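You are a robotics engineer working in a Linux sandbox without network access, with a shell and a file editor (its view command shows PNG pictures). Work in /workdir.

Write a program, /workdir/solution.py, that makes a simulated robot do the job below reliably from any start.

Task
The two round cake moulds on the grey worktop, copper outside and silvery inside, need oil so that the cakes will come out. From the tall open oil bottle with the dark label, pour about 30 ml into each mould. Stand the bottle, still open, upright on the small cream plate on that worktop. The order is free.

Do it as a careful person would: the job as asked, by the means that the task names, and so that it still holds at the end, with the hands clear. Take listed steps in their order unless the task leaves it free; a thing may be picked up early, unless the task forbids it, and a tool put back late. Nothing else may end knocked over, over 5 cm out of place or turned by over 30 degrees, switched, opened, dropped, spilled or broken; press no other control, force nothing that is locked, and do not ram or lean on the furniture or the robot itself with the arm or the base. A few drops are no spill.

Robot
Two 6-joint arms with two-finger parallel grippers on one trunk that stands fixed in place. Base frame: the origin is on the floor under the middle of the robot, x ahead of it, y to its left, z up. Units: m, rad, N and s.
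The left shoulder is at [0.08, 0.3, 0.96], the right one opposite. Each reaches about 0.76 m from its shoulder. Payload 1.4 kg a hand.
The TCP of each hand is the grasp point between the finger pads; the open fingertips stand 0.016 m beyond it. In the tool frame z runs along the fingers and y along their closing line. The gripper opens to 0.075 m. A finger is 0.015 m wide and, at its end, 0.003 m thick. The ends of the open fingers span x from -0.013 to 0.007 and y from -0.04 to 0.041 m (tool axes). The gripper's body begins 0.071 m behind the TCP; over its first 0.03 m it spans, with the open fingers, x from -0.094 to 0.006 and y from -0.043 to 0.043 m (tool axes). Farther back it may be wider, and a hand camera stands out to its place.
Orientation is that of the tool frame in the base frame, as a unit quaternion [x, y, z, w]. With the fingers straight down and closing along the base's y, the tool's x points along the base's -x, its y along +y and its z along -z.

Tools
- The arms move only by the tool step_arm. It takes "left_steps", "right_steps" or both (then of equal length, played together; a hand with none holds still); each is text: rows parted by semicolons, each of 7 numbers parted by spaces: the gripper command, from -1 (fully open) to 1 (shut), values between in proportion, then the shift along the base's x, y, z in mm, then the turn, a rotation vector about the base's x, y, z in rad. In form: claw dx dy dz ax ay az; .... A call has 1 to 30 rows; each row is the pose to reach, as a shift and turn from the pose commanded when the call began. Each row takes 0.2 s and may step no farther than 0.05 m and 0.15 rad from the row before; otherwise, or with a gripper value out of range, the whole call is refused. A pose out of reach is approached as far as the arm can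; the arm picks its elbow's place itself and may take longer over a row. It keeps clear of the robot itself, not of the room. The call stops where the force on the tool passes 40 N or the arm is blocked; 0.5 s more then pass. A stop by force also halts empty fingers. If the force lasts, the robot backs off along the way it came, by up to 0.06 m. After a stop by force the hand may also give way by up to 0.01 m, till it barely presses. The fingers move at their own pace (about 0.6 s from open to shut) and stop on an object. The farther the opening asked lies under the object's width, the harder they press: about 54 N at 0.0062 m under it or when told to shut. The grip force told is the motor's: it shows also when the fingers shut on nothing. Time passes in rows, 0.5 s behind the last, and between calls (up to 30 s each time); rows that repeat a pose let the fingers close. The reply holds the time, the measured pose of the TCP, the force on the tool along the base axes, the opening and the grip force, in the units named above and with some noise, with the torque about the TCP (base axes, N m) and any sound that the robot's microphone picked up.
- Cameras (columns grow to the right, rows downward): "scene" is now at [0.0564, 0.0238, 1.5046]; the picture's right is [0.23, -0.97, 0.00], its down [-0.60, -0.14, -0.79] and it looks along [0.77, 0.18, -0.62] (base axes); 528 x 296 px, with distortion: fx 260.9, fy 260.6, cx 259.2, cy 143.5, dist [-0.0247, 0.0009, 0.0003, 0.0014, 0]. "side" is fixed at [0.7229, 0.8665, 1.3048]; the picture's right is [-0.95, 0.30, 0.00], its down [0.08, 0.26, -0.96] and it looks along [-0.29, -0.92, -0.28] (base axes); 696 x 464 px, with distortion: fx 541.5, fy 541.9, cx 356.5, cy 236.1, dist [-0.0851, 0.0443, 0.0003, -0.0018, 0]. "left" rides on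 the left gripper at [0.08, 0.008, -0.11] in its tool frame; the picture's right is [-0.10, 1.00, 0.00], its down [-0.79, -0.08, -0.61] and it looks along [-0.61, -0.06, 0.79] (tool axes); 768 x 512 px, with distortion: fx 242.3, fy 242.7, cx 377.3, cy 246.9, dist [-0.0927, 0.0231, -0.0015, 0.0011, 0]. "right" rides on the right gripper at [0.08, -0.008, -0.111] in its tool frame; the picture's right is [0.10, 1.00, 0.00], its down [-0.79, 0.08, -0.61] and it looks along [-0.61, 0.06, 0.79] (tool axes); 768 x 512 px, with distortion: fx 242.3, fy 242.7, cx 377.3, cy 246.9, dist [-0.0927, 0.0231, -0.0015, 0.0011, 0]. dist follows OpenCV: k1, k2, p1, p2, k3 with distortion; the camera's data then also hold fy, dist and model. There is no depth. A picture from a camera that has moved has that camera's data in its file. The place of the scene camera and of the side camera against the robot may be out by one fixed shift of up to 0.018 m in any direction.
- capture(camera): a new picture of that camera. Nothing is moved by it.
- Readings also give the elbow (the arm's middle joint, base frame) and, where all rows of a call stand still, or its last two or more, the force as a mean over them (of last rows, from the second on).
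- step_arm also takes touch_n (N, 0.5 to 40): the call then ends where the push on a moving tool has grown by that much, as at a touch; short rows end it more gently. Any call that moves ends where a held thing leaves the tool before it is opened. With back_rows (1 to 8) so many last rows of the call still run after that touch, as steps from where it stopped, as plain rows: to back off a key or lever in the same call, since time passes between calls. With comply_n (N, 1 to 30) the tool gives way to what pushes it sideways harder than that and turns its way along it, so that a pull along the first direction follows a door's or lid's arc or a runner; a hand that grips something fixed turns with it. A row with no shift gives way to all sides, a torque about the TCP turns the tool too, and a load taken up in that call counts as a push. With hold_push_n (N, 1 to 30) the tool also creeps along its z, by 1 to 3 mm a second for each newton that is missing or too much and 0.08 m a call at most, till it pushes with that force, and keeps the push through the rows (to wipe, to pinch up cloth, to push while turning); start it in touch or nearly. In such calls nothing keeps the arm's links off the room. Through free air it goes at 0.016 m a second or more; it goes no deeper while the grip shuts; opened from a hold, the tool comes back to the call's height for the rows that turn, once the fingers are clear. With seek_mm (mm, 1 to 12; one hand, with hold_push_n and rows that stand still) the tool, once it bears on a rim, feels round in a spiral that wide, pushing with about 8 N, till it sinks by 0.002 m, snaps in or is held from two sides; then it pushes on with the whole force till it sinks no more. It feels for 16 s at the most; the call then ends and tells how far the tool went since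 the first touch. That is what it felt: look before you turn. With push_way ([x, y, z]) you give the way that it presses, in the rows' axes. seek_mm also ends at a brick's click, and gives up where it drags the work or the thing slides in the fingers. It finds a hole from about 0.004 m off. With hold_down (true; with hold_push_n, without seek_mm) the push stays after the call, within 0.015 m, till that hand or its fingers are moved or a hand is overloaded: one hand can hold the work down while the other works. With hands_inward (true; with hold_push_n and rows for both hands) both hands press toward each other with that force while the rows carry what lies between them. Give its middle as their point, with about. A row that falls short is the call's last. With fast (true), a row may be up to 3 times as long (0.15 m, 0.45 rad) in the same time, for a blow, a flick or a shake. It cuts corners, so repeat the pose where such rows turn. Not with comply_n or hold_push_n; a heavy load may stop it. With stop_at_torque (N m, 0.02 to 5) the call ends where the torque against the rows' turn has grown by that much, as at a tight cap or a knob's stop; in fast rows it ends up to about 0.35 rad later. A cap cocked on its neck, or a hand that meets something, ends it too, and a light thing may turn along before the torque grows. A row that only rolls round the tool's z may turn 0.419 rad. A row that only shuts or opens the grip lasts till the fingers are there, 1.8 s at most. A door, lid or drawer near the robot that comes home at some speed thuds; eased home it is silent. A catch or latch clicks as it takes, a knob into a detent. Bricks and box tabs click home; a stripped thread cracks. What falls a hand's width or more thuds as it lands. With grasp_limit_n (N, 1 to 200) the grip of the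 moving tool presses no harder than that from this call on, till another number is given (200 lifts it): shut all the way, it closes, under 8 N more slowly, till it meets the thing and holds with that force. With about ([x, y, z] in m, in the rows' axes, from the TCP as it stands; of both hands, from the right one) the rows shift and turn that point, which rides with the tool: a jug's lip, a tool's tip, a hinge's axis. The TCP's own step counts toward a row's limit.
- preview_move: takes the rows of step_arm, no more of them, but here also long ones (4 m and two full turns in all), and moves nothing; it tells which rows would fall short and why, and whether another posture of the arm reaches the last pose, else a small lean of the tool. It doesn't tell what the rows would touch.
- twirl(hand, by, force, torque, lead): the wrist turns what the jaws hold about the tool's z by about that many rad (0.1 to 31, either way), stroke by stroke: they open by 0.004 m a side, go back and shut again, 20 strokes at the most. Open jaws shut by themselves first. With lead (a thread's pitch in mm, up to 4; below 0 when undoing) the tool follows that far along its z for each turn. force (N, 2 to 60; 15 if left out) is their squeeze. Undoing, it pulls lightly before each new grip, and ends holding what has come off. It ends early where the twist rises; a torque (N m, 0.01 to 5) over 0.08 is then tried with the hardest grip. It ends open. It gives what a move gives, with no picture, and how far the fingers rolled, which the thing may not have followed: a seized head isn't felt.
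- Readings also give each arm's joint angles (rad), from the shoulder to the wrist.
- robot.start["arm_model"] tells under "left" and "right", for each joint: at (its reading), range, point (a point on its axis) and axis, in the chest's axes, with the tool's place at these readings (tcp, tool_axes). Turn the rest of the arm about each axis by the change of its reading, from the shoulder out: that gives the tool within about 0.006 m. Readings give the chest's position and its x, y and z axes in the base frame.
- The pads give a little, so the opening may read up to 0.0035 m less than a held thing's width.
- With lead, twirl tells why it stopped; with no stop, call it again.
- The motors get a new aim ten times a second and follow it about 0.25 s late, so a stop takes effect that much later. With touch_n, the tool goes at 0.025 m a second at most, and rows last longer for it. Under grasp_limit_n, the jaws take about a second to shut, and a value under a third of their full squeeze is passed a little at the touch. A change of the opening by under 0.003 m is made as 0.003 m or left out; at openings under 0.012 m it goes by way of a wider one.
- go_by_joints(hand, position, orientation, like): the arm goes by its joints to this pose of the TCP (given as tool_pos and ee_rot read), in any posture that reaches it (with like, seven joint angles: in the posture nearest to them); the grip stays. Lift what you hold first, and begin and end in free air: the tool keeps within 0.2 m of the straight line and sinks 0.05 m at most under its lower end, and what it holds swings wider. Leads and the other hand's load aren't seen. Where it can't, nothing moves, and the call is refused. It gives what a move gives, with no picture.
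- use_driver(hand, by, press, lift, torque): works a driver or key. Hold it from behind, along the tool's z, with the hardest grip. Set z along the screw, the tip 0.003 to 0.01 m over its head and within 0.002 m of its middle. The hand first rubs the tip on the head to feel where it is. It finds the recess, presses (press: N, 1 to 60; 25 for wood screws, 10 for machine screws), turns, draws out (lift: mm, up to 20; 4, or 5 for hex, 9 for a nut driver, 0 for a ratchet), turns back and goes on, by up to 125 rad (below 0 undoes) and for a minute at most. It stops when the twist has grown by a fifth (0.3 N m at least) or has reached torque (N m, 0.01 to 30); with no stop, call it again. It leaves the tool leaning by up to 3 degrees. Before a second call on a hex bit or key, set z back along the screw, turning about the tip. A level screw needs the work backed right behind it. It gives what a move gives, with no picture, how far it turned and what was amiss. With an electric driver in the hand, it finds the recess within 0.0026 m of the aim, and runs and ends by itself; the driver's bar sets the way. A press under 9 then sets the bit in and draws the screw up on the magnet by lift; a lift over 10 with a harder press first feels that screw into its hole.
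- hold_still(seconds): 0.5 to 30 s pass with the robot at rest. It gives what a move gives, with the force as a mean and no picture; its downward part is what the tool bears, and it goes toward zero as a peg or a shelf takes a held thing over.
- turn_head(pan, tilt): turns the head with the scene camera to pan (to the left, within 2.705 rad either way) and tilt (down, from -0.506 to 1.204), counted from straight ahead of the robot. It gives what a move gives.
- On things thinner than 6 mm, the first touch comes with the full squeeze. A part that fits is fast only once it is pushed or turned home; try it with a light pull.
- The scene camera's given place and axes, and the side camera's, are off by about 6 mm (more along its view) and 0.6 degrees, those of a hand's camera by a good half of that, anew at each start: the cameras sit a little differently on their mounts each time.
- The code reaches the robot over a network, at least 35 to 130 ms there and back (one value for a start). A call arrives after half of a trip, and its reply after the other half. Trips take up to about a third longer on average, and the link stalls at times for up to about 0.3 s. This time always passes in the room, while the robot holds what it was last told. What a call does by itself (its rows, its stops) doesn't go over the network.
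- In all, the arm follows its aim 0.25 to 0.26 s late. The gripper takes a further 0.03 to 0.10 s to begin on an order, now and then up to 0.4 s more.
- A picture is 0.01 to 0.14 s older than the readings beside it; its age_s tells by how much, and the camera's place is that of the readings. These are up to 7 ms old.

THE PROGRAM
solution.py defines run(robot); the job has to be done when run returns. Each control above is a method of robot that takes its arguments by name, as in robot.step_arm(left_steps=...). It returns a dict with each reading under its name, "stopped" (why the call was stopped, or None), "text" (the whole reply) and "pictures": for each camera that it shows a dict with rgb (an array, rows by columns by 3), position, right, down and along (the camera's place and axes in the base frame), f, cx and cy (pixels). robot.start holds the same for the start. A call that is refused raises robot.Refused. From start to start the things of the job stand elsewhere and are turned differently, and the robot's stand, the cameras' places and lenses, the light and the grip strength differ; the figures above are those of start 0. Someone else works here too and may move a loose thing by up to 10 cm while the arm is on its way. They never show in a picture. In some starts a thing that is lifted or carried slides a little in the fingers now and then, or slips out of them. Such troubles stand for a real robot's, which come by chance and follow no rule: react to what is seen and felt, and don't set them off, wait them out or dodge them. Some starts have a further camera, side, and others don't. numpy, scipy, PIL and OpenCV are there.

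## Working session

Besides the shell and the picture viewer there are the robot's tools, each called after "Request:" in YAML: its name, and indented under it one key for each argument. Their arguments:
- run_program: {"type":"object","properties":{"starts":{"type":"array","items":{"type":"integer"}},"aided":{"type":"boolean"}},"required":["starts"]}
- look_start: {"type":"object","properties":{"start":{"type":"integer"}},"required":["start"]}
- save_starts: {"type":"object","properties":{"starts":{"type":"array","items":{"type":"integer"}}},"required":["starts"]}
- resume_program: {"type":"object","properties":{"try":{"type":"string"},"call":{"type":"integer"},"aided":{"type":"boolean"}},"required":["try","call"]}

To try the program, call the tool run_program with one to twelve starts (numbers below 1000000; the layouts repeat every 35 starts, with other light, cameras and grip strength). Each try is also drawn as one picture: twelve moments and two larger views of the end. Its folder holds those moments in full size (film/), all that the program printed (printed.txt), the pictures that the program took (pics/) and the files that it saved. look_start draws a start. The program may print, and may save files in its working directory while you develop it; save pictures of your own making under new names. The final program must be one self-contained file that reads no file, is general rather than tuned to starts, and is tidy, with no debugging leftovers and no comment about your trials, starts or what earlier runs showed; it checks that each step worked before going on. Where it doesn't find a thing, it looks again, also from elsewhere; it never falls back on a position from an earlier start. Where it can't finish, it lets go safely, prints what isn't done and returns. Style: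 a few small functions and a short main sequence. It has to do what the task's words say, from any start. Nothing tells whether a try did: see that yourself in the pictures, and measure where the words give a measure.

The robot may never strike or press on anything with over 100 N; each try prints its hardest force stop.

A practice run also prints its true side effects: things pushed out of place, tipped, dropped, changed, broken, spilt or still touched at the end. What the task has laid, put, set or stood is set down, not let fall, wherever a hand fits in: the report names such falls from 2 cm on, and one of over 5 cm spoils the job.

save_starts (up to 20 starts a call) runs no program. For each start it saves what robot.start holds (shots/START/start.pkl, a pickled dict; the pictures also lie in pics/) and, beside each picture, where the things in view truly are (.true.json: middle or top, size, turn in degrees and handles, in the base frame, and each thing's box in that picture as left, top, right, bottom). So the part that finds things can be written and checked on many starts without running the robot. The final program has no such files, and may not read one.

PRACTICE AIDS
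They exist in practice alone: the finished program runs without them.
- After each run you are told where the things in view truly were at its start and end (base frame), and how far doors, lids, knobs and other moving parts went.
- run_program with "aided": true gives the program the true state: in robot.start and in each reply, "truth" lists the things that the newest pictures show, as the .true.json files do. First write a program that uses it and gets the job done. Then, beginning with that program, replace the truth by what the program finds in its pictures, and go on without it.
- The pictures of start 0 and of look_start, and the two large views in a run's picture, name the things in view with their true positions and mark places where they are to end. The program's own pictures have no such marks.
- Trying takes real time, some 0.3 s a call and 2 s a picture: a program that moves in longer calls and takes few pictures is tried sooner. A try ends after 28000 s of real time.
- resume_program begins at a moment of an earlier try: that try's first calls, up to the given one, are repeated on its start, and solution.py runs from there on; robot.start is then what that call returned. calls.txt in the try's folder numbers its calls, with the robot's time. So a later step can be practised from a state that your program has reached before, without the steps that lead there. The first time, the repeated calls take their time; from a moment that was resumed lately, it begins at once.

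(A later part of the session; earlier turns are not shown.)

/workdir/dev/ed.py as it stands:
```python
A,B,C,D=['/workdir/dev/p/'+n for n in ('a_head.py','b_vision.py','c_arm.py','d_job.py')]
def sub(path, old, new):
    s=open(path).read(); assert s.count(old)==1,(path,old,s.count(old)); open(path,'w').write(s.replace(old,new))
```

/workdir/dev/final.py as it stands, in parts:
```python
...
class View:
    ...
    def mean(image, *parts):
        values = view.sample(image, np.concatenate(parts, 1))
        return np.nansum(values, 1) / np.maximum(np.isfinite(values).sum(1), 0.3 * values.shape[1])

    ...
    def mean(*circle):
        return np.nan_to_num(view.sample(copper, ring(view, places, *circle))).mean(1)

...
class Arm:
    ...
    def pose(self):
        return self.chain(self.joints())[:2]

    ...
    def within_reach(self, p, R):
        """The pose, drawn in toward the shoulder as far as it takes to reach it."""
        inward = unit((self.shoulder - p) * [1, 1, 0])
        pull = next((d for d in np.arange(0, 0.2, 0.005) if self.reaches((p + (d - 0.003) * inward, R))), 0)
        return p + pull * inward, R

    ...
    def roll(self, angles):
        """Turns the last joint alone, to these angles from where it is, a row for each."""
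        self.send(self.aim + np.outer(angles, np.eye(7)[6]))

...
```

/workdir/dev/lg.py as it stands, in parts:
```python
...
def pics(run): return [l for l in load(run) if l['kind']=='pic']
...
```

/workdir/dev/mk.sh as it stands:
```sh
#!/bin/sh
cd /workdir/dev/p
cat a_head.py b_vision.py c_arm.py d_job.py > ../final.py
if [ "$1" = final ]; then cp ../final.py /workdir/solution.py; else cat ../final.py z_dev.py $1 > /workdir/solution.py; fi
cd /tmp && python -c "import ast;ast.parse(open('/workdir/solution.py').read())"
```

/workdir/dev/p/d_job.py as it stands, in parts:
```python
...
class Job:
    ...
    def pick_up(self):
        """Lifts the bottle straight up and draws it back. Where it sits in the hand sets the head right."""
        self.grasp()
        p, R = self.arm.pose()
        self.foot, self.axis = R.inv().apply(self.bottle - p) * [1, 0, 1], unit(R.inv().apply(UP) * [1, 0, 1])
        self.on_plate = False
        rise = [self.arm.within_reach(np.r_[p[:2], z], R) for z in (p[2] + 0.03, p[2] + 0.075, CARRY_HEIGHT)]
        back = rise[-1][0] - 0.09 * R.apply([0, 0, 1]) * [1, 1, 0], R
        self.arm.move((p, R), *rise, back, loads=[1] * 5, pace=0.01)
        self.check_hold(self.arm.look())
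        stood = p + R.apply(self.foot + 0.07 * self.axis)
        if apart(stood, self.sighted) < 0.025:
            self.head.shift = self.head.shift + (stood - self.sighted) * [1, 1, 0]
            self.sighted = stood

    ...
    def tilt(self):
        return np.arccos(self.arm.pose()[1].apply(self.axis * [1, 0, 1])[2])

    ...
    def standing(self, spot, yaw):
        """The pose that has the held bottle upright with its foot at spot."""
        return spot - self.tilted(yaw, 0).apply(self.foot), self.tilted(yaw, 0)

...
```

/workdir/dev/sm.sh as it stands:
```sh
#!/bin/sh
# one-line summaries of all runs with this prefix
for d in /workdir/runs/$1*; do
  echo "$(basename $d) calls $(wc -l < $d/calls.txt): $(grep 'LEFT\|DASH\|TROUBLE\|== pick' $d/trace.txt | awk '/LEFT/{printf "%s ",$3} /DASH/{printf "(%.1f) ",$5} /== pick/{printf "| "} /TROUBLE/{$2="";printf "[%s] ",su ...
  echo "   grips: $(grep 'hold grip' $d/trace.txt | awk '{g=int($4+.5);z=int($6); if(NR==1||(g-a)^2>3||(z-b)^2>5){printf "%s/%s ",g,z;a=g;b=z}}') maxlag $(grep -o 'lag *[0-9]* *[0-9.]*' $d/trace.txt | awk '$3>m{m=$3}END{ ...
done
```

Request:
run_program:
  starts: [54,41,50,55,68,60,62,64]
  aided: true

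```text
start 54: the program ran to its end; ended at 210 s after 113 calls; force stops 0; side effects: none; picture: runs/019_start54/film.png
truly, at the start (base frame, m): oil bottle middle [0.698, -0.084, 1.059], turned 81.0 degrees; copper cake mould middle [0.596, 0.289, 0.931], turned -90.0 degrees; copper cake mould middle [0.549, 0.096, 0.931], turned -177.0 degrees; dessert plate middle [0.526, -0.205, 0.901], turned 86.0 degrees; cutlery drawer middle [0.656, 0.292, 0.753], slid to 0.0 (shut 0.0, open 0.359); lid middle [0.5, -0.02, 0.898], turned -90.0 degrees; utensil drawer middle [0.656, -0.111, 0.753], slid to 0.0 (shut 0.0, open 0.359); lamp button middle [0.765, 0.275, 0.908], slid to -0.0 (shut 0.0, open 0.004); tea towel middle [0.696, -0.307, 1.126], its own corners [[0.659, -0.353, 0.891], [0.601, -0.353, 0.951], [0.693, -0.303, 1.495], [0.661, -0.241, 1.111]], 8% lying open; oven temperature dial middle [0.479, 0.65, 0.764], turned to 0.0 degrees (shut 0.0, open 260.0); battery table lamp middle [0.809, 0.275, 1.036], turned -90.0 degrees; kitchen roll middle [0.75, 0.035, 1.002], turned -90.0 degrees
truly, at the end (base frame, m): oil bottle middle [0.523, -0.208, 1.064], turned 76.0 degrees; copper cake mould middle [0.596, 0.289, 0.931], turned -90.0 degrees; copper cake mould middle [0.549, 0.096, 0.931], turned -177.0 degrees; dessert plate middle [0.526, -0.205, 0.901], turned 86.0 degrees; oven temperature dial middle [0.479, 0.65, 0.764], turned to 0.0 degrees (shut 0.0, open 260.0); tea towel middle [0.696, -0.307, 1.126], its own corners [[0.659, -0.353, 0.891], [0.601, -0.353, 0.951], [0.693, -0.303, 1.495], [0.661, -0.241, 1.111]], 8% lying open
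truly, parts that move: cutlery drawer slides from 0 (shut) to 359 (open) mm: 0 at the start, 0 to 0 on the way, 0 at the end; utensil drawer slides from 0 (shut) to 359 (open) mm: 0 at the start, 0 to 0 on the way, 0 at the end; lamp button slides from 0 (shut) to 4 (open) mm: -0 at the start, -0 to -0 on the way, -0 at the end; oven temperature dial turns from 0 (shut) to 260 (open) degrees: 0 at the start, 0 to 0 on the way, 0 at the end
Done. The moulds got 28.9 and 29.2 ml.

start 41: the program ran to its end; ended at 199 s after 105 calls; force stops 0; side effects: none; picture: runs/019_start41/film.png
truly, at the start (base frame, m): oil bottle middle [0.602, -0.136, 1.059], turned -1.0 degrees; copper cake mould middle [0.59, 0.18, 0.931], turned -90.0 degrees; copper cake mould middle [0.57, 0.0, 0.931], turned -90.0 degrees; dessert plate middle [0.535, -0.323, 0.901], turned -112.0 degrees; lid middle [0.5, -0.12, 0.898], turned -90.0 degrees; hob four zone key middle [0.504, 0.54, 0.896], slid to -0.0 (shut 0.0, open 0.002); oven temperature dial middle [0.479, 0.55, 0.764], turned to 0.0 degrees (shut 0.0, open 260.0); hob three zone key middle [0.504, 0.58, 0.896], slid to -0.0 (shut 0.0, open 0.002); utensil drawer middle [0.656, -0.211, 0.753], slid to 0.0 (shut 0.0, open 0.359); cutlery drawer middle [0.656, 0.192, 0.753], slid to 0.0 (shut 0.0, open 0.359); lamp button middle [0.765, 0.175, 0.908], slid to -0.0 (shut 0.0, open 0.004); tea towel middle [0.696, -0.407, 1.126], its own corners [[0.659, -0.453, 0.891], [0.601, -0.453, 0.951], [0.693, -0.403, 1.495], [0.661, -0.341, 1.111]], 8% lying open; kitchen roll middle [0.75, -0.065, 1.002], turned -90.0 degrees; battery table lamp middle [0.809, 0.175, 1.036], turned -90.0 degrees
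truly, at the end (base frame, m): oil bottle middle [0.528, -0.323, 1.064], turned -16.0 degrees; copper cake mould middle [0.59, 0.18, 0.931], turned -90.0 degrees; copper cake mould middle [0.57, 0.0, 0.931], turned -90.0 degrees; dessert plate middle [0.535, -0.323, 0.901], turned -112.0 degrees; hob four zone key middle [0.504, 0.54, 0.896], slid to -0.0 (shut 0.0, open 0.002); hob three zone key middle [0.504, 0.58, 0.896], slid to -0.0 (shut 0.0, open 0.002); oven temperature dial middle [0.479, 0.55, 0.764], turned to 0.0 degrees (shut 0.0, open 260.0); tea towel middle [0.696, -0.407, 1.126], its own corners [[0.659, -0.453, 0.891], [0.601, -0.453, 0.951], [0.693, -0.403, 1.495], [0.661, -0.341, 1.111]], 8% lying open; lid middle [0.5, -0.12, 0.898], turned -90.0 degrees
truly, parts that move: hob four zone key slides from 0 (shut) to 2 (open) mm: -0 at the start, -0 to -0 on the way, -0 at the end; oven temperature dial turns from 0 (shut) to 260 (open) degrees: 0 at the start, 0 to 0 on the way, 0 at the end; hob three zone key slides from 0 (shut) to 2 (open) mm: -0 at the start, -0 to -0 on the way, -0 at the end; utensil drawer slides from 0 (shut) to 359 (open) mm: 0 at the start, 0 to 0 on the way, 0 at the end; cutlery drawer slides from 0 (shut) to 359 (open) mm: 0 at the start, 0 to 0 on the way, 0 at the end; lamp button slides from 0 (shut) to 4 (open) mm: -0 at the start, -0 to -0 on the way, -0 at the end
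Done. The moulds got 28.9 and 33.2 ml.

start 50: the program ran to its end; ended at 228 s after 117 calls; force stops 0; side effects: none; picture: runs/019_start50/film.png
truly, at the start (base frame, m): oil bottle middle [0.694, -0.189, 1.059], turned 107.0 degrees; copper cake mould middle [0.64, 0.13, 0.931], turned -90.0 degrees; copper cake mould middle [0.62, -0.05, 0.931], turned -90.0 degrees; dessert plate middle [0.583, -0.368, 0.901], turned -7.0 degrees; lid middle [0.55, -0.17, 0.898], turned -90.0 degrees; hob four zone key middle [0.554, 0.49, 0.896], slid to -0.0 (shut 0.0, open 0.002); oven temperature dial middle [0.529, 0.5, 0.764], turned to 0.0 degrees (shut 0.0, open 260.0); hob three zone key middle [0.554, 0.53, 0.896], slid to -0.0 (shut 0.0, open 0.002); hob two zone key middle [0.554, 0.57, 0.896], slid to -0.0 (shut 0.0, open 0.002); utensil drawer middle [0.706, -0.261, 0.753], slid to 0.0 (shut 0.0, open 0.359); hob one zone key middle [0.554, 0.61, 0.896], slid to -0.0 (shut 0.0, open 0.002); cutlery drawer middle [0.706, 0.142, 0.753], slid to 0.0 (shut 0.0, open 0.359)
truly, at the end (base frame, m): oil bottle middle [0.574, -0.362, 1.064], turned 99.0 degrees; copper cake mould middle [0.64, 0.13, 0.931], turned -90.0 degrees; copper cake mould middle [0.62, -0.05, 0.931], turned -90.0 degrees; dessert plate middle [0.583, -0.368, 0.901], turned -7.0 degrees; hob four zone key middle [0.554, 0.49, 0.896], slid to -0.0 (shut 0.0, open 0.002); hob three zone key middle [0.554, 0.53, 0.896], slid to -0.0 (shut 0.0, open 0.002); hob two zone key middle [0.554, 0.57, 0.896], slid to -0.0 (shut 0.0, open 0.002); oven temperature dial middle [0.529, 0.5, 0.764], turned to 0.0 degrees (shut 0.0, open 260.0); hob one zone key middle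 [0.554, 0.61, 0.896], slid to -0.0 (shut 0.0, open 0.002); lid middle [0.55, -0.17, 0.898], turned -90.0 degrees; tea towel middle [0.746, -0.457, 1.126], its own corners [[0.709, -0.503, 0.891], [0.651, -0.503, 0.951], [0.743, -0.453, 1.495], [0.711, -0.391, 1.111]], 8% lying open
truly, parts that move: hob four zone key slides from 0 (shut) to 2 (open) mm: -0 at the start, -0 to -0 on the way, -0 at the end; oven temperature dial turns from 0 (shut) to 260 (open) degrees: 0 at the start, 0 to 0 on the way, 0 at the end; hob three zone key slides from 0 (shut) to 2 (open) mm: -0 at the start, -0 to -0 on the way, -0 at the end; hob two zone key slides from 0 (shut) to 2 (open) mm: -0 at the start, -0 to -0 on the way, -0 at the end; utensil drawer slides from 0 (shut) to 359 (open) mm: 0 at the start, 0 to 0 on the way, 0 at the end; hob one zone key slides from 0 (shut) to 2 (open) mm: -0 at the start, -0 to -0 on the way, -0 at the end; cutlery drawer slides from 0 (shut) to 359 (open) mm: 0 at the start, 0 to 0 on the way, 0 at the end; lamp button slides from 0 (shut) to 4 (open) mm: -0 at the start, -0 to -0 on the way, -0 at the end
Done. The moulds got 29.2 and 32.1 ml.

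start 55: the program ran to its end; ended at 205 s after 112 calls; force stops 0; side effects: none; picture: runs/019_start55/film.png
truly, at the start (base frame, m): oil bottle middle [0.714, -0.133, 1.059], turned -179.0 degrees; copper cake mould middle [0.69, 0.18, 0.931], turned -90.0 degrees; copper cake mould middle [0.67, 0.0, 0.931], turned -90.0 degrees; dessert plate middle [0.636, -0.307, 0.901], turned -113.0 degrees; lid middle [0.6, -0.12, 0.898], turned -90.0 degrees; hob four zone key middle [0.604, 0.54, 0.896], slid to -0.0 (shut 0.0, open 0.002); oven temperature dial middle [0.579, 0.55, 0.764], turned to 0.0 degrees (shut 0.0, open 260.0); hob three zone key middle [0.604, 0.58, 0.896], slid to -0.0 (shut 0.0, open 0.002); hob two zone key middle [0.604, 0.62, 0.896], slid to -0.0 (shut 0.0, open 0.002); utensil drawer middle [0.756, -0.211, 0.753], slid to 0.0 (shut 0.0, open 0.359); cutlery drawer middle [0.756, 0.192, 0.753], slid to 0.0 (shut 0.0, open 0.359); hob one zone key middle [0.604, 0.66, 0.896], slid to -0.0 (shut 0.0, open 0.002)
truly, at the end (base frame, m): oil bottle middle [0.636, -0.31, 1.064], turned 173.0 degrees; copper cake mould middle [0.69, 0.18, 0.931], turned -90.0 degrees; copper cake mould middle [0.67, 0.0, 0.931], turned -90.0 degrees; dessert plate middle [0.636, -0.307, 0.901], turned -113.0 degrees; hob four zone key middle [0.604, 0.54, 0.896], slid to -0.0 (shut 0.0, open 0.002); hob three zone key middle [0.604, 0.58, 0.896], slid to -0.0 (shut 0.0, open 0.002); hob two zone key middle [0.604, 0.62, 0.896], slid to -0.0 (shut 0.0, open 0.002); oven temperature dial middle [0.579, 0.55, 0.764], turned to 0.0 degrees (shut 0.0, open 260.0); hob one zone key middle [0.604, 0.66, 0.896], slid to -0.0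 (shut 0.0, open 0.002); lid middle [0.6, -0.12, 0.898], turned -90.0 degrees
truly, parts that move: hob four zone key slides from 0 (shut) to 2 (open) mm: -0 at the start, -0 to -0 on the way, -0 at the end; oven temperature dial turns from 0 (shut) to 260 (open) degrees: 0 at the start, 0 to 0 on the way, 0 at the end; hob three zone key slides from 0 (shut) to 2 (open) mm: -0 at the start, -0 to -0 on the way, -0 at the end; hob two zone key slides from 0 (shut) to 2 (open) mm: -0 at the start, -0 to -0 on the way, -0 at the end; utensil drawer slides from 0 (shut) to 359 (open) mm: 0 at the start, 0 to 0 on the way, 0 at the end; cutlery drawer slides from 0 (shut) to 359 (open) mm: 0 at the start, 0 to 0 on the way, 0 at the end; hob one zone key slides from 0 (shut) to 2 (open) mm: -0 at the start, -0 to -0 on the way, -0 at the end; lamp button slides from 0 (shut) to 4 (open) mm: -0 at the start, -0 to -0 on the way, -0 at the end
Done. The moulds got 30.1 and 29.2 ml.

start 68: the program ran to its end; ended at 198 s after 106 calls; force stops 0; side effects: none; picture: runs/019_start68/film.png
truly, at the start (base frame, m): oil bottle middle [0.663, -0.136, 1.059], turned 96.0 degrees; copper cake mould middle [0.59, 0.18, 0.931], turned -90.0 degrees; copper cake mould middle [0.57, 0.0, 0.931], turned -90.0 degrees; dessert plate middle [0.571, -0.306, 0.901], turned -154.0 degrees; lid middle [0.5, -0.12, 0.898], turned -90.0 degrees; hob four zone key middle [0.504, 0.54, 0.896], slid to -0.0 (shut 0.0, open 0.002); oven temperature dial middle [0.479, 0.55, 0.764], turned to 0.0 degrees (shut 0.0, open 260.0); hob three zone key middle [0.504, 0.58, 0.896], slid to -0.0 (shut 0.0, open 0.002); utensil drawer middle [0.656, -0.211, 0.753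], slid to 0.0 (shut 0.0, open 0.359); cutlery drawer middle [0.656, 0.192, 0.753], slid to 0.0 (shut 0.0, open 0.359); lamp button middle [0.765, 0.175, 0.908], slid to -0.0 (shut 0.0, open 0.004); tea towel middle [0.696, -0.407, 1.126], its own corners [[0.659, -0.453, 0.891], [0.601, -0.453, 0.951], [0.693, -0.403, 1.495], [0.661, -0.341, 1.111]], 8% lying open; kitchen roll middle [0.75, -0.065, 1.002], turned -90.0 degrees; battery table lamp middle [0.809, 0.175, 1.036], turned -90.0 degrees
truly, at the end (base frame, m): oil bottle middle [0.565, -0.31, 1.064], turned 80.0 degrees; copper cake mould middle [0.59, 0.18, 0.931], turned -90.0 degrees; copper cake mould middle [0.57, 0.0, 0.931], turned -90.0 degrees; dessert plate middle [0.571, -0.306, 0.901], turned -154.0 degrees; hob four zone key middle [0.504, 0.54, 0.896], slid to -0.0 (shut 0.0, open 0.002); hob three zone key middle [0.504, 0.58, 0.896], slid to -0.0 (shut 0.0, open 0.002); oven temperature dial middle [0.479, 0.55, 0.764], turned to 0.0 degrees (shut 0.0, open 260.0); tea towel middle [0.696, -0.407, 1.126], its own corners [[0.659, -0.453, 0.891], [0.601, -0.453, 0.951], [0.693, -0.403, 1.495], [0.661, -0.341, 1.111]], 8% lying open; lid middle [0.5, -0.12, 0.898], turned -90.0 degrees
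truly, parts that move: hob four zone key slides from 0 (shut) to 2 (open) mm: -0 at the start, -0 to -0 on the way, -0 at the end; oven temperature dial turns from 0 (shut) to 260 (open) degrees: 0 at the start, 0 to 0 on the way, 0 at the end; hob three zone key slides from 0 (shut) to 2 (open) mm: -0 at the start, -0 to -0 on the way, -0 at the end; utensil drawer slides from 0 (shut) to 359 (open) mm: 0 at the start, 0 to 0 on the way, 0 at the end; cutlery drawer slides from 0 (shut) to 359 (open) mm: 0 at the start, 0 to 0 on the way, 0 at the end; lamp button slides from 0 (shut) to 4 (open) mm: -0 at the start, -0 to -0 on the way, -0 at the end
Done. The moulds got 29.9 and 29.7 ml.

start 60: the program ran to its end; ended at 178 s after 95 calls; force stops 0; side effects: none; picture: runs/019_start60/film.png
truly, at the start (base frame, m): oil bottle middle [0.583, -0.208, 1.059], turned 178.0 degrees; copper cake mould middle [0.59, 0.13, 0.931], turned -90.0 degrees; copper cake mould middle [0.57, -0.05, 0.931], turned -90.0 degrees; dessert plate middle [0.545, -0.368, 0.901], turned 160.0 degrees; lid middle [0.5, -0.17, 0.898], turned -90.0 degrees; hob four zone key middle [0.504, 0.49, 0.896], slid to -0.0 (shut 0.0, open 0.002); oven temperature dial middle [0.479, 0.5, 0.764], turned to 0.0 degrees (shut 0.0, open 260.0); hob three zone key middle [0.504, 0.53, 0.896], slid to -0.0 (shut 0.0, open 0.002); hob two zone key middle [0.504, 0.57, 0.896], slid to -0.0 (shut 0.0, open 0.002); utensil drawer middle [0.656, -0.261, 0.753], slid to 0.0 (shut 0.0, open 0.359); cutlery drawer middle [0.656, 0.142, 0.753], slid to 0.0 (shut 0.0, open 0.359); lamp button middle [0.765, 0.125, 0.908], slid to -0.0 (shut 0.0, open 0.004); tea towel middle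 [0.696, -0.457, 1.126], its own corners [[0.659, -0.503, 0.891], [0.601, -0.503, 0.951], [0.693, -0.453, 1.495], [0.661, -0.391, 1.111]], 8% lying open; kitchen roll middle [0.75, -0.115, 1.002], turned -90.0 degrees; bottle stopper middle [0.825, -0.2, 0.909], turned -90.0 degrees; hob cloth middle [0.74, 0.59, 0.899], its own corners [[0.478, 0.935, 0.899], [0.501, 0.227, 0.893], [0.998, 0.244, 0.893], [0.981, 0.954, 0.893]], 95% lying open
truly, at the end (base frame, m): oil bottle middle [0.545, -0.366, 1.064], turned 160.0 degrees; copper cake mould middle [0.59, 0.13, 0.931], turned -90.0 degrees; copper cake mould middle [0.57, -0.05, 0.931], turned -90.0 degrees; dessert plate middle [0.545, -0.368, 0.901], turned 160.0 degrees; hob four zone key middle [0.504, 0.49, 0.896], slid to -0.0 (shut 0.0, open 0.002); hob three zone key middle [0.504, 0.53, 0.896], slid to -0.0 (shut 0.0, open 0.002); hob two zone key middle [0.504, 0.57, 0.896], slid to -0.0 (shut 0.0, open 0.002); oven temperature dial middle [0.479, 0.5, 0.764], turned to 0.0 degrees (shut 0.0, open 260.0); lid middle [0.5, -0.17, 0.898], turned -90.0 degrees; tea towel middle [0.696, -0.457, 1.126], its own corners [[0.659, -0.503, 0.891], [0.601, -0.503, 0.951], [0.693, -0.453, 1.495], [0.661, -0.391, 1.111]], 8% lying open
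truly, parts that move: hob four zone key slides from 0 (shut) to 2 (open) mm: -0 at the start, -0 to -0 on the way, -0 at the end; oven temperature dial turns from 0 (shut) to 260 (open) degrees: 0 at the start, 0 to 0 on the way, 0 at the end; hob three zone key slides from 0 (shut) to 2 (open) mm: -0 at the start, -0 to -0 on the way, -0 at the end; hob two zone key slides from 0 (shut) to 2 (open) mm: -0 at the start, -0 to -0 on the way, -0 at the end; utensil drawer slides from 0 (shut) to 359 (open) mm: 0 at the start, 0 to 0 on the way, 0 at the end; cutlery drawer slides from 0 (shut) to 359 (open) mm: 0 at the start, 0 to 0 on the way, 0 at the end; lamp button slides from 0 (shut) to 4 (open) mm: -0 at the start, -0 to -0 on the way, -0 at the end
Done. The moulds got 28.9 and 30.0 ml.

start 62: the program ran to its end; ended at 209 s after 112 calls; force stops 0; side effects: none; picture: runs/019_start62/film.png
truly, at the start (base frame, m): oil bottle middle [0.619, -0.086, 1.059], turned -16.0 degrees; copper cake mould middle [0.64, 0.23, 0.931], turned -90.0 degrees; copper cake mould middle [0.62, 0.05, 0.931], turned -90.0 degrees; dessert plate middle [0.597, -0.246, 0.901], turned -92.0 degrees; lid middle [0.55, -0.07, 0.898], turned -90.0 degrees; hob four zone key middle [0.554, 0.59, 0.896], slid to -0.0 (shut 0.0, open 0.002); cutlery drawer middle [0.706, 0.242, 0.753], slid to 0.0 (shut 0.0, open 0.359); oven temperature dial middle [0.529, 0.6, 0.764], turned to 0.0 degrees (shut 0.0, open 260.0); utensil drawer middle [0.706, -0.161, 0.753], slid to 0.0 (shut 0.0, open 0.359); hob three zone key middle [0.554, 0.63, 0.896], slid to -0.0 (shut 0.0, open 0.002); lamp button middle [0.815, 0.225, 0.908], slid to -0.0 (shut 0.0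, open 0.004); tea towel middle [0.746, -0.357, 1.126], its own corners [[0.709, -0.403, 0.891], [0.651, -0.403, 0.951], [0.743, -0.353, 1.495], [0.711, -0.291, 1.111]], 8% lying open
truly, at the end (base frame, m): oil bottle middle [0.6, -0.249, 1.064], turned -25.0 degrees; copper cake mould middle [0.64, 0.23, 0.931], turned -90.0 degrees; copper cake mould middle [0.62, 0.05, 0.931], turned -90.0 degrees; dessert plate middle [0.597, -0.246, 0.901], turned -92.0 degrees; hob four zone key middle [0.554, 0.59, 0.896], slid to -0.0 (shut 0.0, open 0.002); hob three zone key middle [0.554, 0.63, 0.896], slid to -0.0 (shut 0.0, open 0.002); oven temperature dial middle [0.529, 0.6, 0.764], turned to 0.0 degrees (shut 0.0, open 260.0); tea towel middle [0.746, -0.357, 1.126], its own corners [[0.709, -0.403, 0.891], [0.651, -0.403, 0.951], [0.743, -0.353, 1.495], [0.711, -0.291, 1.111]], 8% lying open; lid middle [0.55, -0.07, 0.898], turned -90.0 degrees
truly, parts that move: hob four zone key slides from 0 (shut) to 2 (open) mm: -0 at the start, -0 to -0 on the way, -0 at the end; cutlery drawer slides from 0 (shut) to 359 (open) mm: 0 at the start, 0 to 0 on the way, 0 at the end; oven temperature dial turns from 0 (shut) to 260 (open) degrees: 0 at the start, 0 to 0 on the way, 0 at the end; utensil drawer slides from 0 (shut) to 359 (open) mm: 0 at the start, 0 to 0 on the way, 0 at the end; hob three zone key slides from 0 (shut) to 2 (open) mm: -0 at the start, -0 to -0 on the way, -0 at the end; lamp button slides from 0 (shut) to 4 (open) mm: -0 at the start, -0 to -0 on the way, -0 at the end
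Done. The moulds got 31.0 and 29.6 ml.

start 64: the program ran to its end; ended at 292 s after 147 calls; force stops 0; side effects: none; picture: runs/019_start64/film.png
truly, at the start (base frame, m): oil bottle middle [0.71, -0.204, 1.059], turned 104.0 degrees; copper cake mould middle [0.59, 0.18, 0.931], turned -90.0 degrees; copper cake mould middle [0.57, 0.0, 0.931], turned -90.0 degrees; dessert plate middle [0.554, -0.325, 0.901], turned -8.0 degrees; lid middle [0.5, -0.12, 0.898], turned -90.0 degrees; hob four zone key middle [0.504, 0.54, 0.896], slid to -0.0 (shut 0.0, open 0.002); oven temperature dial middle [0.479, 0.55, 0.764], turned to 0.0 degrees (shut 0.0, open 260.0); utensil drawer middle [0.656, -0.211, 0.753], slid to 0.0 (shut 0.0, open 0.359); hob three zone key middle [0.504, 0.58, 0.896], slid to -0.0 (shut 0.0, open 0.002); cutlery drawer middle [0.656, 0.192, 0.753], slid to 0.0 (shut 0.0, open 0.359); hob two zone key middle [0.504, 0.62, 0.896], slid to -0.0 (shut 0.0, open 0.002); lamp button middle [0.765, 0.175, 0.908], slid to -0.0 (shut 0.0, open 0.004); tea towel middle [0.696, -0.407, 1.126], its own corners [[0.659, -0.453, 0.891], [0.601, -0.453, 0.951], [0.693, -0.403, 1.495], [0.661, -0.341, 1.111]], 8% lying open; kitchen roll middle [0.75, -0.065, 1.002], turned -90.0 degrees; battery table lamp middle [0.809, 0.175, 1.036], turned -90.0 degrees
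truly, at the end (base frame, m): oil bottle middle [0.544, -0.334, 1.064], turned 102.0 degrees; copper cake mould middle [0.59, 0.18, 0.931], turned -90.0 degrees; copper cake mould middle [0.57, 0.0, 0.931], turned -90.0 degrees; dessert plate middle [0.554, -0.325, 0.901], turned -8.0 degrees; hob four zone key middle [0.504, 0.54, 0.896], slid to -0.0 (shut 0.0, open 0.002); hob three zone key middle [0.504, 0.58, 0.896], slid to -0.0 (shut 0.0, open 0.002); hob two zone key middle [0.504, 0.62, 0.896], slid to -0.0 (shut 0.0, open 0.002); oven temperature dial middle [0.479, 0.55, 0.764], turned to 0.0 degrees (shut 0.0, open 260.0); tea towel middle [0.696, -0.407, 1.126], its own corners [[0.659, -0.453, 0.891], [0.601, -0.453, 0.951], [0.693, -0.403, 1.495], [0.661, -0.341, 1.111]], 8% lying open; lid middle [0.5, -0.12, 0.898], turned -90.0 degrees
truly, parts that move: hob four zone key slides from 0 (shut) to 2 (open) mm: -0 at the start, -0 to -0 on the way, -0 at the end; oven temperature dial turns from 0 (shut) to 260 (open) degrees: 0 at the start, 0 to 0 on the way, 0 at the end; utensil drawer slides from 0 (shut) to 359 (open) mm: 0 at the start, 0 to 0 on the way, 0 at the end; hob three zone key slides from 0 (shut) to 2 (open) mm: -0 at the start, -0 to -0 on the way, -0 at the end; cutlery drawer slides from 0 (shut) to 359 (open) mm: 0 at the start, 0 to 0 on the way, 0 at the end; hob two zone key slides from 0 (shut) to 2 (open) mm: -0 at the start, -0 to -0 on the way, -0 at the end; lamp button slides from 0 (shut) to 4 (open) mm: -0 at the start, -0 to -0 on the way, -0 at the end
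Trouble: the bottle has slid in the fingers.
Done. The moulds got 31.7 and 32.5 ml.
```

```bash
cd /workdir; sh dev/sm.sh 019
```

```text
019_start41 calls 105: | 132.1 (96.0) 122.2 (97.0) 111.0 (96.9) 103.2 102.1 (98.3) 89.8 (99.1) 79.1 (98.8) 69.0 
   grips: 122/-2  maxlag 8.5
019_start50 calls 117: | 155.2 (94.6) 144.0 (95.5) 131.4 (94.9) 126.0 128.4 (96.5) 110.2 (96.6) 103.6 (96.3) 100.8 (96.2) 96.3 
   grips: 117/-2 123/0  maxlag 9.3
019_start54 calls 113: | 164.1 (94.1) 154.7 (95.1) 142.7 (94.9) 135.1 135.3 (96.3) 118.4 (96.6) 107.5 (95.3) 106.1 
   grips: 126/-10 123/-12 123/-7 123/-11 123/-8 123/-11 122/-8 123/-11  maxlag 9.1
019_start55 calls 112: | 127.5 (96.3) 113.1 (97.0) 104.6 (96.8) 97.4 98.8 (98.2) 85.6 (99.0) 73.1 (98.0) 69.6 
   grips: 120/-2 118/-3  maxlag 8.4
019_start60 calls 95: | 165.0 (94.1) 159.3 (95.3) 145.7 (95.4) 136.1 135.0 (96.6) 123.6 (97.5) 105.0 
   grips: 123/-1 125/-1 123/-1 125/-5 130/-9  maxlag 9.2
019_start62 calls 112: | 143.6 (95.3) 127.6 (95.8) 115.9 (94.4) 112.6 113.3 (96.6) 103.8 (97.6) 88.1 (96.6) 83.8 
   grips: 125/-3 123/-3  maxlag 8.7
019_start64 calls 147: | 160.5 (94.3) 153.4 (95.5) 137.4 (94.9) 128.8 130.1 (96.2) 118.4 (97.0) [143.5  the bottle has slid in the fingers] | 103.7 (95.8) 103.6 (96.9) 97.6 
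   grips: 115/-7 124/-2 130/-6 135/-7 121/-7 125/-2 129/-4 133/-7  maxlag 9.5
019_start68 calls 106: | 143.2 (95.4) 125.8 (95.6) 120.1 (95.7) 113.3 113.9 (97.2) 102.6 (98.1) 86.8 (96.7) 84.2 
   grips: 118/-1 121/-1 121/-4 120/-1  maxlag 8.6
```

```bash
cd /workdir && cat > dev/mg.py <<'E'
import sys,glob,re,os,numpy as np
X=[]
for d in sorted(d for pre in sys.argv[1:] for d in glob.glob(f'/workdir/runs/{pre}*')):
    t=open(d+'/trace.txt').read();sv,rest=t.split('== pick_up',1)
    sc=lambda txt,k:[[float(x) for x in re.findall(r'\] (\d\.\d\d)',l)] for l in txt.split('\n') if k+'_score' in l]
    f=lambda a:'%.2f'%min(np.concatenate(a)) if len(a) else '-'
    e=lambda k:[np.array(x.split(),float) for l in rest.split('\n') if k+'_score' in l for x in re.findall(r'e\[(.*?)\]',l)]
    st=[float(x) for x in re.findall(r'standing.* sc (\S+)',t)]
    lab=[float(x) for x in re.findall(r'label \S+ (\S+?)/',t)];oil=[(float(a),float(b)) for a,b in re.findall(r' oil \S+ (\S+)/(\S+)',t)]
    nl=len(re.findall('LEFT',t))
    print(os.path.basename(d)[2:].replace('start',''),'b',f(sc(sv,'bottle')),'p',f(sc(sv,'plate')[:1]),'m',f(sc(sv,'mould')[:1]),'hand',*[x[0] for x in sc(sv,'plate')[1:]+sc(sv,'mould')[1:]],'| m',f(sc(rest,'mould')),'p',f(sc(rest,'plate')),'merr',np.mean(e('mould'),0).round(0),'st %.2f lab %.2f oil %.2f extra %d'%(min(st),min(lab),min(a for a,b in oil),len(oil)-2*nl))
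    ev=re.findall(r'LEFT (\S+)|DASH aim (\S+)',t)
    for a,b,c in zip(ev,ev[1:],ev[2:]):
        if a[0] and b[1] and c[0]: X.append((float(a[0]),float(b[1]),float(a[0])-float(c[0])))
X=np.array(X);A=np.c_[np.ones(len(X)),X[:,0]-120,X[:,1]-96];y=np.sqrt(np.clip(X[:,2],0,None));w=np.linalg.lstsq(A,y,rcond=None)[0]
print('tilt = %.2f %+.4f*left + %.2f*sqrt(w)'%(96-w[0]/w[2]+120*w[1]/w[2],-w[1]/w[2],1/w[2]),'rms sqrt %.2f'%np.std(A@w-y),len(X))
E
python dev/mg.py 018_start32 018_start4 019
```

```text
8_32 b 0.51 p 0.95 m 0.73 hand 0.85 0.64 0.59 | m 0.67 p 0.46 merr [-13.   9.] st 0.65 lab 0.62 oil 0.16 extra 0
8_40 b 0.50 p 0.72 m 0.83 hand 0.64 0.52 0.58 | m 0.72 p 0.30 merr [-7.  6.] st 0.66 lab 0.52 oil 0.14 extra 0
8_42 b 0.50 p 0.95 m 0.84 hand 0.89 0.61 0.67 | m 0.74 p 0.50 merr [ -2. -11.] st 0.78 lab 0.56 oil 0.12 extra 1
8_43 b 0.42 p 0.89 m 0.90 hand 0.88 0.63 0.57 | m 0.82 p 0.46 merr [-8. -2.] st 0.57 lab 0.48 oil 0.14 extra 1
8_48 b 0.46 p 0.84 m 0.73 hand 0.8 0.56 0.58 | m 0.65 p 0.41 merr [ 8. 13.] st 0.72 lab 0.64 oil 0.19 extra 0
9_41 b 0.49 p 0.94 m 0.87 hand 0.73 0.64 0.6 | m 0.84 p 0.50 merr [-2. -7.] st 0.34 lab 0.49 oil 0.22 extra 0
9_50 b 0.48 p 0.92 m 0.84 hand 0.85 0.59 0.59 | m 0.73 p 0.46 merr [-4.  0.] st 0.56 lab 0.62 oil 0.24 extra 0
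9_54 b 0.40 p 0.89 m 0.91 hand 0.89 0.57 0.4 | m 0.64 p 0.48 merr [ 5. -1.] st 0.35 lab 0.50 oil 0.14 extra 3
9_55 b 0.46 p 0.94 m 0.76 hand 0.92 0.66 0.67 | m 0.71 p 0.52 merr [3. 6.] st 0.47 lab 0.77 oil 0.15 extra 3
9_60 b 0.45 p 0.92 m 0.87 hand 0.89 0.65 0.59 | m 0.85 p 0.48 merr [2. 5.] st 0.48 lab 0.63 oil 0.15 extra 0
9_62 b 0.45 p 0.88 m 0.81 hand 0.9 0.57 0.64 | m 0.60 p 0.47 merr [14.  4.] st 0.61 lab 0.53 oil 0.13 extra 0
9_64 b 0.44 p 0.86 m 0.86 hand 0.87 0.6 0.5 | m 0.70 p 0.41 merr [-15.   5.] st 0.32 lab 0.32 oil 0.22 extra 0
9_68 b 0.49 p 0.94 m 0.92 hand 0.92 0.63 0.62 | m 0.83 p 0.46 merr [9. 1.] st 0.64 lab 0.61 oil 0.27 extra 0
tilt = 99.46 -0.0549*left + 1.11*sqrt(w) rms sqrt 0.44 76
```

```bash
cd /workdir && cat > dev/t30.py <<'E'
exec(open('/workdir/dev/t14.py').read().split("if __name__")[0])
import glob,os
first=True
for d in sorted(d for pre in sys.argv[1:] for d in glob.glob(f'/workdir/runs/{pre}*')):
    run=os.path.basename(d);P=pics(run);out=[];last=None
    for l in P:
        b=[t for t in l['truth'] or [] if t['name']=='oil bottle']
        if 'foot' in l: last=l
        if l['cam']=='scene' and b and b[0]['tilt']>80:
            if first: print(b[0]);first=False
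            R=Rot.from_quat(last['tool'][1]);ax=R.apply(last['axis']);mouth=np.array(b[0]['centre'])+0.169*ax
            e=min([(mouth-t['centre'])[:2] for t in l['truth'] if 'mould' in t['name']],key=np.linalg.norm)
            out.append('%.0f,%.0f'%tuple(e*1e3))
    print(run,*out)
E
python dev/t30.py 018_start32 018_start4 019
```

```text
{'name': 'oil bottle', 'centre': [0.613, -0.012, 1.063], 'size': [0.062, 0.062, 0.338], 'yaw': -14.0, 'tilt': 88, 'foot_top_z': [1.015, 1.11]}
018_start32 20,5 -1,3 0,7 -10,-31 -37,-20 -33,-18 -33,-20 -35,-20
018_start40 16,3 8,0 8,2 12,-10 17,-8 -18,-4
018_start42 16,7 2,-4 7,-4 7,-4 -10,-6 -11,-7 -5,-8
018_start43 11,7 -5,-0 -1,-5 3,-2 5,7 -1,0
018_start48 7,-2 9,3 -24,-11 -6,-14 -22,-18
019_start41 7,4 1,-4 -1,-3 4,6 0,-3 -0,-1
019_start50 3,3 -1,4 -1,4 5,5 1,5 3,5 5,4
019_start54 9,3 3,-2 4,0 2,2 0,3 -0,4
019_start55 8,-4 7,4 10,5 6,2 4,13 10,10
019_start60 4,4 0,5 2,3 8,4 5,6
019_start62 11,3 9,1 13,3 6,10 10,15 8,16
019_start64 7,7 -1,2 -0,4 0,17 -5,15 -3,17 -6,15
019_start68 4,-1 1,2 5,1 5,2 4,4 1,5
```

```bash
cd /workdir && python - <<'E'
exec(open('/workdir/dev/ed.py').read())
sub(D,'''        p, R = self.arm.pose()
        goal = self.arm.within_reach(*self.standing(spot + (MOULD''','''        if self.tilt() > np.radians(85):
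            self.arm.roll([np.radians(15)])
        p, R = self.arm.pose()
        goal = self.arm.within_reach(*self.standing(spot + (MOULD''')
E
sh dev/mk.sh
```

```text
(no output)
```

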